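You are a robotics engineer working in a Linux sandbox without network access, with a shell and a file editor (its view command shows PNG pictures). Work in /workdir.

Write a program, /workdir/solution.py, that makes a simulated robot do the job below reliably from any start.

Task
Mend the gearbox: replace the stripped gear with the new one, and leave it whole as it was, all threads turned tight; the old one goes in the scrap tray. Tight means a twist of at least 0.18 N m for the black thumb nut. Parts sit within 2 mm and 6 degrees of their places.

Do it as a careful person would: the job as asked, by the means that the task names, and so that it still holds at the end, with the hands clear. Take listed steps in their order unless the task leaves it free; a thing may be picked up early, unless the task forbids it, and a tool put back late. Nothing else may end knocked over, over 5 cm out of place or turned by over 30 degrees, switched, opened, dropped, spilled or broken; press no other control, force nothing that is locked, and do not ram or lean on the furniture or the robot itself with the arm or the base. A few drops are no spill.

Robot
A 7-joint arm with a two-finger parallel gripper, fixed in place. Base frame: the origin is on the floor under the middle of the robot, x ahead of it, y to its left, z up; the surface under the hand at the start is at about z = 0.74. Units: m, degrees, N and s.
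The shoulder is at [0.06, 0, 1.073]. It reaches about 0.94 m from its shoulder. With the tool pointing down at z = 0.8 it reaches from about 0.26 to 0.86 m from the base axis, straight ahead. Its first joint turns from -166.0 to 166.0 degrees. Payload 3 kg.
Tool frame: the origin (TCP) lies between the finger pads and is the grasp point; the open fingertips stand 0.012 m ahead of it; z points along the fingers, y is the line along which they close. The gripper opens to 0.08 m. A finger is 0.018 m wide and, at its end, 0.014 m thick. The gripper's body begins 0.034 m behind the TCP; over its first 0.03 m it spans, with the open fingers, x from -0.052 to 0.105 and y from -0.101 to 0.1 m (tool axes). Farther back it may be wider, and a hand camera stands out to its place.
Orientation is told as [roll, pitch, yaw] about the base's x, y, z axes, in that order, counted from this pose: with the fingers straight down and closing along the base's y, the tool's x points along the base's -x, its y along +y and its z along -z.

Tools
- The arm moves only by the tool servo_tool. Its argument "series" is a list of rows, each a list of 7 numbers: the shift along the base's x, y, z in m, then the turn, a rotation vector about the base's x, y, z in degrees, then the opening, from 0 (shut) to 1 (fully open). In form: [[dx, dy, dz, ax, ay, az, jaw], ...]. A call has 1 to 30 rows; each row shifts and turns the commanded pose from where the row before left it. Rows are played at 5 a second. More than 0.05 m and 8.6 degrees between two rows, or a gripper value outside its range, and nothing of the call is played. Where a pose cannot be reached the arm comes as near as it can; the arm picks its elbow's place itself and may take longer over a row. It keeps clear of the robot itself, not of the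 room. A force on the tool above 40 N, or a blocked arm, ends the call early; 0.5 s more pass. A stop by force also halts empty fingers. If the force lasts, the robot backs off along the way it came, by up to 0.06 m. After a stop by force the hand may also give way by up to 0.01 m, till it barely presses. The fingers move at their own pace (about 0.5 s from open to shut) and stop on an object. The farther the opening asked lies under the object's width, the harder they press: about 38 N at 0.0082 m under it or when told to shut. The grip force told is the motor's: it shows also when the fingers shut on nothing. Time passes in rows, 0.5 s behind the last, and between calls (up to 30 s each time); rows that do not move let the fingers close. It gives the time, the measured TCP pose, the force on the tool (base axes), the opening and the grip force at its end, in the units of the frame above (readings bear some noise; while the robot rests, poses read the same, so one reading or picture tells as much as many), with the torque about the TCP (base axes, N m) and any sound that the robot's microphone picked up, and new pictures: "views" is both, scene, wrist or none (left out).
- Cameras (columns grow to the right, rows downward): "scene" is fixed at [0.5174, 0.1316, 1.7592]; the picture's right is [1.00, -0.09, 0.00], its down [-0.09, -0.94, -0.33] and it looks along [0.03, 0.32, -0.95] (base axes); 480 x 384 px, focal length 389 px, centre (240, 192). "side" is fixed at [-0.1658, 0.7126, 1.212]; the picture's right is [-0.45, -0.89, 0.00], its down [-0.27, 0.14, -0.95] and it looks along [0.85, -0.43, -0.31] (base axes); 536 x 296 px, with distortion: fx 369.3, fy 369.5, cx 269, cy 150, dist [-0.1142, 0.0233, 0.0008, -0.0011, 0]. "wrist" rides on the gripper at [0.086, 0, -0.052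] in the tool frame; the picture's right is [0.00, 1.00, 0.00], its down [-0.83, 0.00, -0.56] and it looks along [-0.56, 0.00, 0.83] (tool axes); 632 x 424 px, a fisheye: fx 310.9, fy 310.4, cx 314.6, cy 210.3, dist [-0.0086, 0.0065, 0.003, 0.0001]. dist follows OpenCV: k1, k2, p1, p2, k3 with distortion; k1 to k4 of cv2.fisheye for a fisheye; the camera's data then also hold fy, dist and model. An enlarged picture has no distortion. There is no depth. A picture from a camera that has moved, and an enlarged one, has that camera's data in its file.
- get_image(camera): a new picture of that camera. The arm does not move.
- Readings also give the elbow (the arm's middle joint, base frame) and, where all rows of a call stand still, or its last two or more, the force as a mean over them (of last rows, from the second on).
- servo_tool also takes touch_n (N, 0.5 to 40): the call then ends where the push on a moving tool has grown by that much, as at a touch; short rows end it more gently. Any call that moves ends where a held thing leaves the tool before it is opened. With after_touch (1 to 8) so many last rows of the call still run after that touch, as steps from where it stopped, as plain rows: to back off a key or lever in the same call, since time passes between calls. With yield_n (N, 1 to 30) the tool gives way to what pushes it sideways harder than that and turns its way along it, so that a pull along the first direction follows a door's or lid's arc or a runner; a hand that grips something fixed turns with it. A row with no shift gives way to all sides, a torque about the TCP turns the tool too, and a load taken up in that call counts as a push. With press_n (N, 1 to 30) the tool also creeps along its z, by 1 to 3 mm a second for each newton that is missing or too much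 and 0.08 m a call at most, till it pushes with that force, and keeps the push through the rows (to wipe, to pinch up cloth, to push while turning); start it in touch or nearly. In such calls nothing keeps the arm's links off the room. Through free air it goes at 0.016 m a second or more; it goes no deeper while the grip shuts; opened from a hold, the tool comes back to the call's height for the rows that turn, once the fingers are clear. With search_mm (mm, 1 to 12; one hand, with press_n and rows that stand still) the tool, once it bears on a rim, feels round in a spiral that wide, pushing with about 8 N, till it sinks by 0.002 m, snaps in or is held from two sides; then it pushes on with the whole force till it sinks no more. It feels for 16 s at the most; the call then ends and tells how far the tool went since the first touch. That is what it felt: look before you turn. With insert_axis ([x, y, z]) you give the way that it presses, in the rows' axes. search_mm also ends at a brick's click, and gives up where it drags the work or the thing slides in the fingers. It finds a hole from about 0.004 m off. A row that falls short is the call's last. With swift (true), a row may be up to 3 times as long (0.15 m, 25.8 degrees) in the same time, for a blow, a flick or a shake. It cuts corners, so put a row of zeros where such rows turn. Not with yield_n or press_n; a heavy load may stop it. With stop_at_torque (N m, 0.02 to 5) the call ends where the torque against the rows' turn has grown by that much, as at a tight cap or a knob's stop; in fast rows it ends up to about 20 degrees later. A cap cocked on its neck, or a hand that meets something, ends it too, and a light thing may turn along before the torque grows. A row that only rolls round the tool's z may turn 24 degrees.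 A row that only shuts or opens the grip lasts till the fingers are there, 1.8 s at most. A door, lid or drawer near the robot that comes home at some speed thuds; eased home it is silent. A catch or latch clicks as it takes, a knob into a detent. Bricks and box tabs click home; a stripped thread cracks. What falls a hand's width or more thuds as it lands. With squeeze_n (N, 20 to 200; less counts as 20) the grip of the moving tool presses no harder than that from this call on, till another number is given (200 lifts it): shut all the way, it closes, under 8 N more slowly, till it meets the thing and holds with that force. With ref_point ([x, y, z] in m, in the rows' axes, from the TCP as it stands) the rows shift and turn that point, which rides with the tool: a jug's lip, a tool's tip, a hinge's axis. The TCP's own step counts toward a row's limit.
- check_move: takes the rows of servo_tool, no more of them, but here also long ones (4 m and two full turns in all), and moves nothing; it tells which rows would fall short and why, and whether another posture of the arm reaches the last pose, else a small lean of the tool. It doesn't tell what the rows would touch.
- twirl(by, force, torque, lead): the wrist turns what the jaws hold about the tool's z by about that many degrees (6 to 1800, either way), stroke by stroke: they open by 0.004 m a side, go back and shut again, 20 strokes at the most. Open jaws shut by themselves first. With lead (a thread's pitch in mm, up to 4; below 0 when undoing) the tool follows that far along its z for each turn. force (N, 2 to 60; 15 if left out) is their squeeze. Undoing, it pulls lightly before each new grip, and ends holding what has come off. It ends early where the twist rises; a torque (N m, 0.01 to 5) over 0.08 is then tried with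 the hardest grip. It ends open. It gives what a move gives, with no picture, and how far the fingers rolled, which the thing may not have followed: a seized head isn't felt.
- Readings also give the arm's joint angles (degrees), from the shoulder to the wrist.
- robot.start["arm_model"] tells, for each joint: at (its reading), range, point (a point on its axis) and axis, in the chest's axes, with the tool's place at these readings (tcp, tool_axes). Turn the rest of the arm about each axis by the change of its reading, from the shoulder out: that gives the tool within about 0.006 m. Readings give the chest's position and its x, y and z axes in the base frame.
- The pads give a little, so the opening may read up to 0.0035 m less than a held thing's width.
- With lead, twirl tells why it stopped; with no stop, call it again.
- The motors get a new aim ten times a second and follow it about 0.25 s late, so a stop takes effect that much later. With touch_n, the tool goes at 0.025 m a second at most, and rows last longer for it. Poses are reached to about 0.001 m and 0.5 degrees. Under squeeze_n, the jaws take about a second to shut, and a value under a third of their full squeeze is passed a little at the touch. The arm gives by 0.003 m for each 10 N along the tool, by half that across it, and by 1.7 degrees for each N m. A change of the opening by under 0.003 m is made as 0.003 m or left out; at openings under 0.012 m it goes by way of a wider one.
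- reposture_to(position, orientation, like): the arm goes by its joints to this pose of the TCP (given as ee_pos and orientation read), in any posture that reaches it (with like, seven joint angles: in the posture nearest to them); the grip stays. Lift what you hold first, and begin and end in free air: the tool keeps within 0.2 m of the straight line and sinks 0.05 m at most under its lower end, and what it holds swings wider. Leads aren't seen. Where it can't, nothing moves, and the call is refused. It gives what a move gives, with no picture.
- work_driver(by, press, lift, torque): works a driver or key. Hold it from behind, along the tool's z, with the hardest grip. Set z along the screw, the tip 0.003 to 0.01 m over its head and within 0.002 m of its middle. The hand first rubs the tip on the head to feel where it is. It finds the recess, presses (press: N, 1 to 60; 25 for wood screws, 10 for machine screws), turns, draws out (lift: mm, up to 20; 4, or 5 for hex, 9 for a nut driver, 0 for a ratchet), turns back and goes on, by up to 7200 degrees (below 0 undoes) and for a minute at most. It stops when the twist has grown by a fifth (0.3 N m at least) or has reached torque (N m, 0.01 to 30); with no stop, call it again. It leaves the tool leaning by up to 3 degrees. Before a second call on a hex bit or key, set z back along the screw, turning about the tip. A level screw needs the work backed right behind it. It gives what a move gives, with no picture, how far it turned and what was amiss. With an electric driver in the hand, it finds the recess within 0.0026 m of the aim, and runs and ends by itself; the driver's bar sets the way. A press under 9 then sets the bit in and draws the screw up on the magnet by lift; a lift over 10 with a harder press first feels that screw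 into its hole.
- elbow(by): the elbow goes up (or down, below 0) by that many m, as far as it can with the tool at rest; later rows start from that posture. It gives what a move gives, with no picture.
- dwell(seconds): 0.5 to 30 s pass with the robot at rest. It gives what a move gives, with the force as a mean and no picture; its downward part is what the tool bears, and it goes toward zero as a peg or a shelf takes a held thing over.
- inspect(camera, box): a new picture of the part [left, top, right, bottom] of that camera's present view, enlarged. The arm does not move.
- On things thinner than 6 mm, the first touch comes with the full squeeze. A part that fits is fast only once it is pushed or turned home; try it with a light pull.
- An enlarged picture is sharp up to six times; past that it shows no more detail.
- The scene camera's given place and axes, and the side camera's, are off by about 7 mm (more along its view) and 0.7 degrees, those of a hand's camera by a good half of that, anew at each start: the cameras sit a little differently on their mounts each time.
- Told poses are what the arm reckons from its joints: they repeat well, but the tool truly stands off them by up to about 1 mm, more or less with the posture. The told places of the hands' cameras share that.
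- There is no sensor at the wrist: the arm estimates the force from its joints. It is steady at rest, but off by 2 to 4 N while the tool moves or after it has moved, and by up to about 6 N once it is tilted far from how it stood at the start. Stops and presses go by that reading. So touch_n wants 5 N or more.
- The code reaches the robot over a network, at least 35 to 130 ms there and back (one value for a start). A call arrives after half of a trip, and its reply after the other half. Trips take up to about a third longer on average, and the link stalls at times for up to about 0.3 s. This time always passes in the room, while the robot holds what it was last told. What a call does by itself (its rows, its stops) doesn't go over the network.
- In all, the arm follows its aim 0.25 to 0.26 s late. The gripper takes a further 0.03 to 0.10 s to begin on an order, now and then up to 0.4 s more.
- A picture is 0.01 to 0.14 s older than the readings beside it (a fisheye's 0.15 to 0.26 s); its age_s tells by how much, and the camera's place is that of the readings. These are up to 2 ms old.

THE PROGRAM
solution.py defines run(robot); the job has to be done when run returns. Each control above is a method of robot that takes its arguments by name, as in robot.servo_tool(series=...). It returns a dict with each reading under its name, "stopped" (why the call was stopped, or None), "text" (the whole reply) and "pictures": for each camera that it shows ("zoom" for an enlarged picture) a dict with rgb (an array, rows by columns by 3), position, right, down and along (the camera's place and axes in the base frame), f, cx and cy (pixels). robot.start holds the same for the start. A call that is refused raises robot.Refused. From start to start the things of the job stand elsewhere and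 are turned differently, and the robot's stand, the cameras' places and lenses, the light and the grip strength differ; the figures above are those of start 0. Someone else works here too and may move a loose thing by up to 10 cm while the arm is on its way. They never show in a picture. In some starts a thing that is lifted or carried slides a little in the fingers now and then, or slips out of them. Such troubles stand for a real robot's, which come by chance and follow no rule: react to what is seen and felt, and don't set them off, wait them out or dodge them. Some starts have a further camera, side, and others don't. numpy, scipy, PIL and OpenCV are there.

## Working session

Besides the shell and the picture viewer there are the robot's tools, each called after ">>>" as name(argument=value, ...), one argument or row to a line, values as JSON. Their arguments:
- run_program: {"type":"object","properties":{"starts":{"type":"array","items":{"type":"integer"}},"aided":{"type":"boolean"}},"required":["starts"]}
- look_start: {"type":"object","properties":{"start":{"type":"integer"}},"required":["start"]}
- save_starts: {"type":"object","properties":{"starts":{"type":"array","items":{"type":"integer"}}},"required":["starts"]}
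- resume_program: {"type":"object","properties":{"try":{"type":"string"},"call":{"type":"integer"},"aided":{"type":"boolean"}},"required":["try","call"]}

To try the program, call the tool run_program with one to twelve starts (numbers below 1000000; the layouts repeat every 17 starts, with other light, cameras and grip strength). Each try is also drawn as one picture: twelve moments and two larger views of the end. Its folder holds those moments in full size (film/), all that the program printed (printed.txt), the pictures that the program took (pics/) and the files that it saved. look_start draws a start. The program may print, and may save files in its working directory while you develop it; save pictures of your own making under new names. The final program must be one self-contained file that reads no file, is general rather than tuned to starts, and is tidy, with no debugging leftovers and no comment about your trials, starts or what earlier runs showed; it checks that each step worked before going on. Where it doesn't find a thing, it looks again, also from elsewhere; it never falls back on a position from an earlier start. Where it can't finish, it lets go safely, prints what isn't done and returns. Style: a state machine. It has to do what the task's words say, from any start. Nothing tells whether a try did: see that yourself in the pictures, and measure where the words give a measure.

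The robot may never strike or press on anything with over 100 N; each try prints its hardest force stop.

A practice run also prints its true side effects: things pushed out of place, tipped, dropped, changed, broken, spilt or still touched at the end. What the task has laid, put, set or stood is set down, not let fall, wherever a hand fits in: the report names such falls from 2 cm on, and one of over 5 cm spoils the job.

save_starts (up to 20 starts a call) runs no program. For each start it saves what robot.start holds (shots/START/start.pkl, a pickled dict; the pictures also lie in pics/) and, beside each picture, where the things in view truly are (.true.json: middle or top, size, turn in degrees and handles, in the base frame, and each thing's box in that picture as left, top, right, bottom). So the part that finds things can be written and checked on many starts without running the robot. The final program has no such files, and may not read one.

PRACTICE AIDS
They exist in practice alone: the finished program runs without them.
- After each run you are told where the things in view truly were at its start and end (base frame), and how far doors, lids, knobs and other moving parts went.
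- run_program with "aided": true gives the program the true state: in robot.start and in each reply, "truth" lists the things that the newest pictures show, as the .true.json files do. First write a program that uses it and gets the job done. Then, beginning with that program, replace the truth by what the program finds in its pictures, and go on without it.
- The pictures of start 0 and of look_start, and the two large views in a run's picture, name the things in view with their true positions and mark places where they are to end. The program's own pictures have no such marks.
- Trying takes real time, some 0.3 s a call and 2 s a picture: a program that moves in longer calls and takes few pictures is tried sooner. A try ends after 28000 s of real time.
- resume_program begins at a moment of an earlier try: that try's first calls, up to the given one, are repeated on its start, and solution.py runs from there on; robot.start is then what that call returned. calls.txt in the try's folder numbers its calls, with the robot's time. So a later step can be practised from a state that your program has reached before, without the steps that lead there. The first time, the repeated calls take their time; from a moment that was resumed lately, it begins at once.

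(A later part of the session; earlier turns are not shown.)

View /workdir/tmp/a.png

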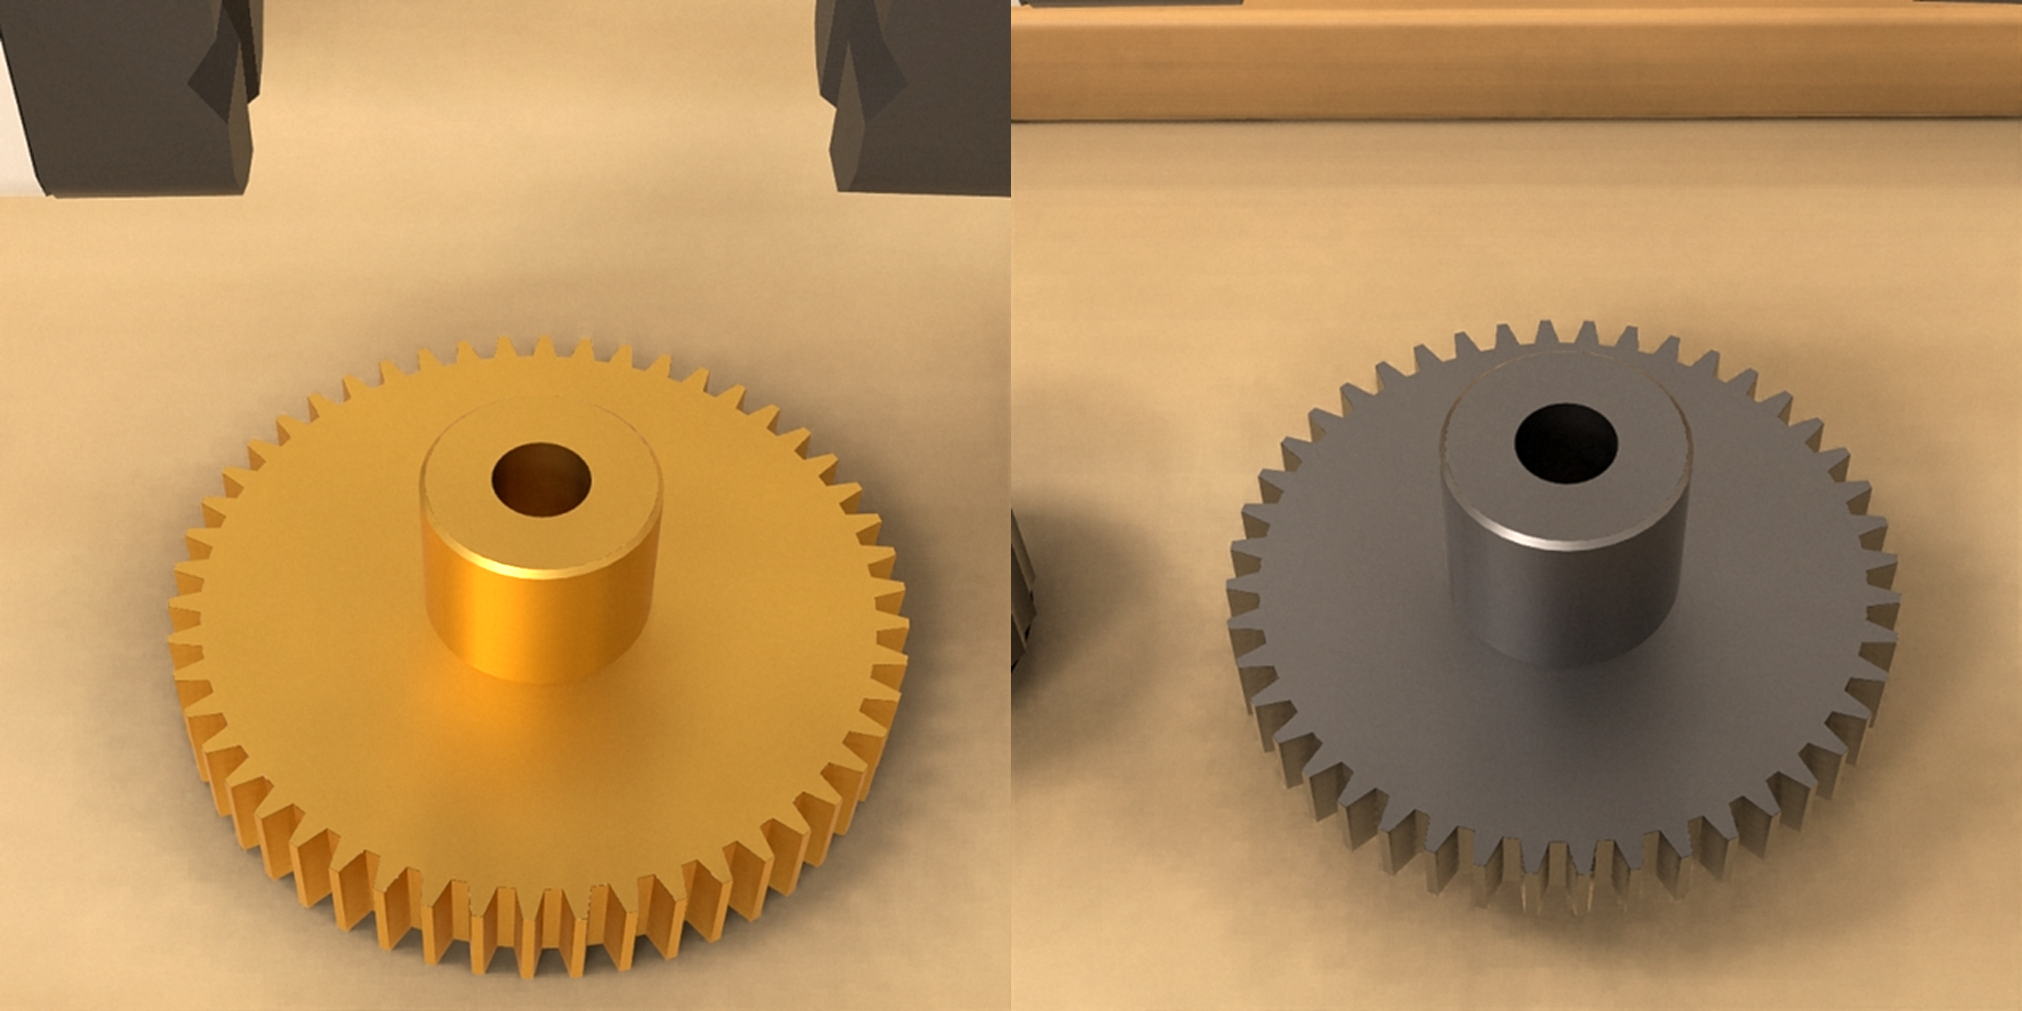

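```bash
cd /workdir && ls && cat explib.py && cat dev.py && cat mont.py && cat pr.sh
```

```text
dev.py
e1.py
explib.py
mont.py
pics
pr.sh
runs
shots
solution.py
src
start0
tmp
import numpy as np, pickle
from scipy.spatial.transform import Rotation as Rot
R0=np.diag([-1.,1,-1])
def Rof(o): return Rot.from_euler('xyz',o,degrees=True).as_matrix()@R0
def Ryp(yaw,pitch): return Rot.from_euler('z',yaw,degrees=True).as_matrix()@Rot.from_euler('y',pitch,degrees=True).as_matrix()@R0
def short(r):
    skip=('chest','elbow','joints allow','mean force')
    return ' | '.join(l for l in r['text'].split('\n') if not l.startswith(skip))
class A:
    def __init__(s,r,jaw=None):
        s.r=r; s.last=r.dwell(seconds=0.5); s.sync(); s.jaw=min(1.0,s.last['opening']/0.08); s.n=1
        if s.last['grasp_force']>5: s.jaw=0.0
    def sync(s):
        s.p=np.array(s.last['ee_pos']); s.R=Rof(s.last['orientation'])
        y=s.last['orientation'][2]; az=np.degrees(np.arctan2(s.p[1],s.p[0]-0.06)); e=az-s.last['joint angles'][6]
        s.yaw=y+360*np.round((e-y)/360); s.pitch=s.last['orientation'][1]
    def call(s,name,quiet=False,**k):
        r=getattr(s.r,name)(**k); s.n+=1
        if 'ee_pos' in r: s.last=r
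        if not quiet: print(s.n,name,{a:b for a,b in k.items() if a!='series'},'->',short(r))
        return r
    def rows(s,rows,**k):
        for i in range(0,len(rows),30):
            r=s.call('servo_tool',series=[[float(v) for v in r] for r in rows[i:i+30]],views='none',**k)
            if r['stopped']: break
        return r
    def go(s,p,yaw=None,pitch=0,step=0.04,hold=0,**k):
        yaw=s.yaw if yaw is None else yaw
        d=np.array(p)-s.p
        n=int(max(1,np.ceil(np.linalg.norm(d)/step),np.ceil(np.hypot(yaw-s.yaw,pitch-s.pitch)/8)))
        rows=[];R=s.R
        for i in range(1,n+1):
            Q=Ryp(s.yaw+(yaw-s.yaw)*i/n,s.pitch+(pitch-s.pitch)*i/n)
            rows.append(list(d/n)+list(Rot.from_matrix(Q@R.T).as_rotvec(degrees=True))+[s.jaw]); R=Q
        rows+=[[0]*6+[s.jaw]]*hold
        r=s.rows(rows,**k); s.p=np.array(p,float); s.R=R; s.yaw=yaw; s.pitch=pitch
        if r['stopped'] or 'press_n' in k: s.sync()
        return r
    def up(s,dz,**k): return s.go(s.p+[0,0,dz],pitch=s.pitch if abs(s.pitch)>2 else 0,**k)
    def grip(s,w,**k):
        s.jaw=w/0.08
        return s.rows([[0,0,0,0,0,0,s.jaw]],**k)
    def truth(s,r,names=('gear','nut','spacer','pinion')):
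        for t in r.get('truth',[]):
            if any(w in t['name'] for w in names) and 'leaflet' not in t['name']: print('     ',t['name'],t.get('centre'),t['size'],t['yaw'],t.get('tilt'),t.get('foot_top_z'))
    def roll(s,deg,jaw=None,dz=0):
        n=int(np.ceil(abs(deg)/23.9)); s.yaw+=deg; s.R=Rot.from_euler('z',deg,degrees=True).as_matrix()@s.R; s.p=s.p+[0,0,dz]
        return [[0,0,dz/n,0,0,deg/n,s.jaw if jaw is None else jaw]]*n
    def box(s,P,half):
        R=Rof(s.last['orientation']); c=np.array(s.last['ee_pos'])+R@np.array([0.086,0,-0.052])
        d=R.T@(np.array(P)-c); x=d[1]; y=d@np.array([-0.828,0,-0.561]); z=d@np.array([-0.561,0,0.828])
        th=np.arctan2(np.hypot(x,y),z); k=310.9*th/np.hypot(x,y); u=314.6+k*x; v=210.3+k*y
        h=min(211,max(53,310*half/np.linalg.norm(d)))
        u=np.clip(u,h,632-h); v=np.clip(v,h,424-h)
        return s.call('inspect',camera='wrist',box=[int(u-h),int(v-h),int(u+h),int(v+h)],quiet=True)
    def hand(s,half=0.025,dz=-0.008): return s.box(np.array(s.last['ee_pos'])+[0,0,dz],half)
    def place(s,p,yaw,w):
        s.go([p[0],p[1],s.p[2]],yaw); s.go([p[0],p[1],p[2]+0.01]); s.go([p[0],p[1],p[2]-0.005],touch_n=6,step=0.003); s.grip(w)
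import json, glob, numpy as np, cv2
def load(path):
    d=json.load(open(path.replace('.png','.json')))
    d={k:(np.array(v,float) if isinstance(v,list) else v) for k,v in d.items()}
    d['rgb']=cv2.imread(path)[...,::-1].copy(); return d
import sys, cv2, numpy as np
def mont(files,out,cols=2,scale=1.0,rot=False,gain=1.0):
    ims=[cv2.imread(f) if isinstance(f,str) else f for f in files]
    if rot: ims=[i[::-1,::-1] for i in ims]
    ims=[cv2.resize(i,None,fx=scale,fy=scale,interpolation=cv2.INTER_CUBIC) for i in ims]
    h=max(i.shape[0] for i in ims); w=max(i.shape[1] for i in ims)
    rows=(len(ims)+cols-1)//cols
    m=np.zeros((rows*h,cols*w,3),np.uint8)
    for k,i in enumerate(ims):
        i=np.clip(i*gain,0,255).astype(np.uint8) if gain!=1 else i.copy()
        if isinstance(files[k],str): cv2.putText(i,files[k].split('/')[-1],(3,14),0,0.45,(0,255,255),1)
        m[k//cols*h:k//cols*h+i.shape[0],k%cols*w:k%cols*w+i.shape[1]]=i
    cv2.imwrite(out,m)
if __name__=='__main__':
    import argparse
    ap=argparse.ArgumentParser(); ap.add_argument('out'); ap.add_argument('files',nargs='+'); ap.add_argument('-c',type=int,default=2); ap.add_argument('-s',type=float,default=1); ap.add_argument('-r',action='store_true'); ap.add_argument('-g',type=float,default=1)
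    a=ap.parse_args(); mont(a.files,a.out,a.c,a.s,a.r,a.g)
d=${1:-$(ls -d runs/* | tail -1)}
sed -E 's/.views.: .none.,? ?//; s/wrist_force/F/; s/orientation/o/; s/grasp_force/g/; s/servo_tool/sv/; s/\| mean force: [^|]*//; s/clock: //; s/ee_pos: //; s/joint angles: \[([^,]*),[^,]*,([^,]*),.*,([^,]*)\]/j \1\2\3/; s/moment/M/; s/opening/w/; s/ \| / /g; s/, /,/g; s/the force on the tool changed.*/touch/' $d/printed.txt
```

```bash
cd /workdir && ls shots/0 shots/0/pics && cat shots/0/pics/*scene*.true.json | head -150; ls runs; ls runs/007*/pics | head -100
```

```text
shots/0:
pics
start.pkl

shots/0/pics:
000_scene.json
000_scene.png
000_scene.true.json
000_side.json
000_side.png
000_side.true.json
000_wrist.json
000_wrist.png
000_wrist.true.json
{"time_s": 0.0, "things": [{"name": "new gear", "centre": [0.765, 0.503, 0.75], "size": [0.049, 0.047, 0.02], "yaw": -29.0, "tilt": 0, "foot_top_z": [0.74, 0.76], "box": [306, 170, 325, 188]}, {"name": "double gear", "centre": [0.635, 0.483, 0.774], "size": [0.043, 0.042, 0.029], "yaw": -45.0, "tilt": 0, "foot_top_z": [0.76, 0.789], "box": [262, 184, 273, 194]}, {"name": "input pinion", "centre": [0.611, 0.507, 0.774], "size": [0.023, 0.022, 0.029], "yaw": -45.0, "tilt": 0, "foot_top_z": [0.76, 0.789]}, {"name": "gearbox top plate", "centre": [0.638, 0.479, 0.794], "size": [0.156, 0.034, 0.008], "yaw": -45.0, "tilt": 0, "foot_top_z": [0.79, 0.798], "box": [248, 165, 295, 206]}, {"name": "black thumb nut", "centre": [0.59, 0.527, 0.805], "size": [0.026, 0.026, 0.014], "yaw": -45.0, "tilt": 0, "foot_top_z": [0.798, 0.812], "box": [248, 162, 258, 172]}, {"name": "black thumb nut", "centre": [0.686, 0.431, 0.805], "size": [0.026, 0.026, 0.014], "yaw": -45.0, "tilt": 0, "foot_top_z": [0.798, 0.812], "box": [289, 193, 300, 204]}, {"name":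 "stripped gear", "centre": [0.659, 0.458, 0.77], "size": [0.049, 0.047, 0.02], "yaw": -45.0, "tilt": 0, "foot_top_z": [0.76, 0.78], "box": [271, 193, 286, 204]}, {"name": "scrap tray", "top": [0.818, 0.398, 0.744], "size": [0.099, 0.089], "yaw": -45.0}]}002_start8
003_start8
004_start8
005_start8
006_start8
007_start8
008_start8
009_start8
010_start8
011_start8
091_zoom.json
091_zoom.png
092_zoom.json
092_zoom.png
094_zoom.json
094_zoom.png
099_zoom.json
099_zoom.png
107_zoom.json
107_zoom.png
109_zoom.json
109_zoom.png
110_zoom.json
110_zoom.png
115_zoom.json
115_zoom.png
120_zoom.json
120_zoom.png
122_zoom.json
122_zoom.png
128_zoom.json
128_zoom.png
133_zoom.json
133_zoom.png
137_zoom.json
137_zoom.png
143_zoom.json
143_zoom.png
147_zoom.json
147_zoom.png
150_zoom.json
150_zoom.png
154_zoom.json
154_zoom.png
161_zoom.json
161_zoom.png
163_zoom.json
163_zoom.png
165_zoom.json
165_zoom.png
168_zoom.json
168_zoom.png
```

View /workdir/start0/pics/000_scene.png

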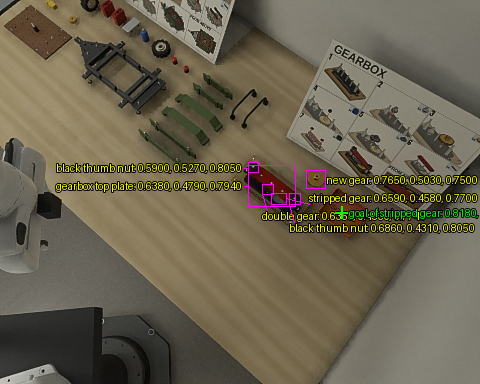

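```bash
cd /workdir && python3 mont.py tmp/m.png runs/002*/pics/00[3579]_zoom.png -c 2 && ls runs/002*/pics runs/003*/pics runs/005*/pics runs/008*/pics runs/009*/pics; cat runs/002*/pics/005_zoom.json; cat shots/0/pics/000_wrist.json; cat shots/0/pics/000_scene.json
```

```text
runs/002_start8/pics:
000_scene.json
000_scene.png
000_side.json
000_side.png
000_wrist.json
000_wrist.png
001_zoom.json
001_zoom.png
002_zoom.json
002_zoom.png
003_zoom.json
003_zoom.png
004_scene.json
004_scene.png
004_wrist.json
004_wrist.png
005_zoom.json
005_zoom.png
006_scene.json
006_scene.png
006_wrist.json
006_wrist.png
007_zoom.json
007_zoom.png
008_scene.json
008_scene.png
008_wrist.json
008_wrist.png
009_zoom.json
009_zoom.png
010_scene.json
010_scene.png
010_wrist.json
010_wrist.png
011_zoom.json
011_zoom.png
012_zoom.json
012_zoom.png

runs/003_start8/pics:
000_scene.json
000_scene.png
000_side.json
000_side.png
000_wrist.json
000_wrist.png
003_zoom.json
003_zoom.png
005_zoom.json
005_zoom.png
008_zoom.json
008_zoom.png
011_zoom.json
011_zoom.png
014_zoom.json
014_zoom.png
017_zoom.json
017_zoom.png

runs/005_start8/pics:
030_wrist.json
030_wrist.png
035_zoom.json
035_zoom.png
042_zoom.json
042_zoom.png

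runs/008_start8/pics:
169_zoom.json
169_zoom.png
181_zoom.json
181_zoom.png
187_zoom.json
187_zoom.png
200_zoom.json
200_zoom.png
217_zoom.json
217_zoom.png
219_zoom.json
219_zoom.png
221_wrist.json
221_wrist.png
223_wrist.json
223_wrist.png
225_wrist.json
225_wrist.png
229_zoom.json
229_zoom.png

runs/009_start8/pics:
231_zoom.json
231_zoom.png
242_zoom.json
242_zoom.png
244_zoom.json
244_zoom.png
255_zoom.json
255_zoom.png
257_zoom.json
257_zoom.png
260_wrist.json
260_wrist.png
272_wrist.json
272_wrist.png
{"position": [0.5334, -0.0126, 1.0017], "right": [0.0004, 1.0, 0.0017], "down": [0.8281, -0.0012, 0.5606], "along": [0.5606, 0.0012, -0.8281], "f": 770.1, "cx": 314.6, "cy": 230.7, "age_s": 0.181}{"position": [0.1013, 0.3475, 1.1361], "right": [0.0003, 1.0, -0.0017], "down": [0.8279, 0.0007, 0.561], "along": [0.561, -0.0015, -0.8279], "f": 310.9, "cx": 314.6, "cy": 210.3, "fy": 310.4, "dist": [-0.0086, 0.0065, 0.003, 0.0001], "model": "fisheye", "age_s": 0.163}{"position": [0.5174, 0.1316, 1.7592], "right": [0.9959, -0.09, 0.0], "down": [-0.0851, -0.9419, -0.325], "along": [0.0293, 0.3236, -0.9457], "f": 389.4, "cx": 240.0, "cy": 192.0, "age_s": 0.094}
```

View /workdir/tmp/m.png

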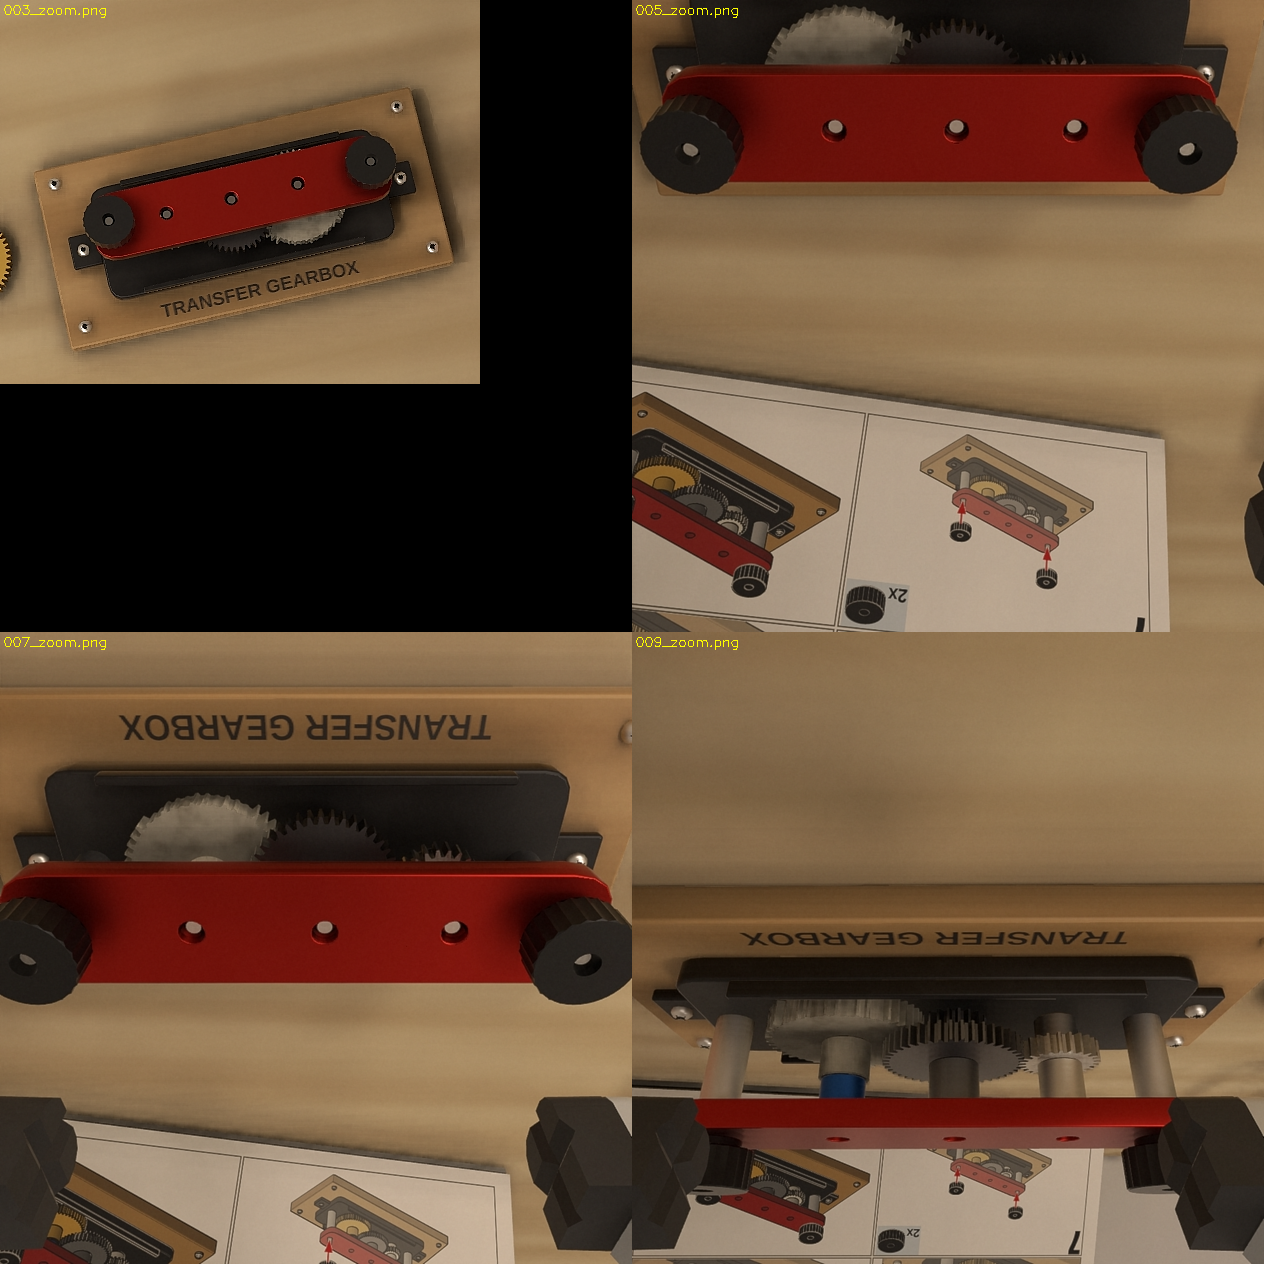

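```bash
cd /workdir && P=runs/007_start8/pics; python3 mont.py tmp/m.png $P/091_zoom.png $P/092_zoom.png $P/094_zoom.png $P/099_zoom.png $P/107_zoom.png $P/109_zoom.png $P/110_zoom.png $P/115_zoom.png $P/120_zoom.png -c 3 -s 0.8 -r; python3 mont.py tmp/m2.png $P/122_zoom.png $P/128_zoom.png $P/133_zoom.png $P/137_zoom.png $P/143_zoom.png $P/147_zoom.png $P/150_zoom.png $P/163_zoom.png $P/168_zoom.png -c 3 -s 0.8 -r
```

```text
(no output)
```

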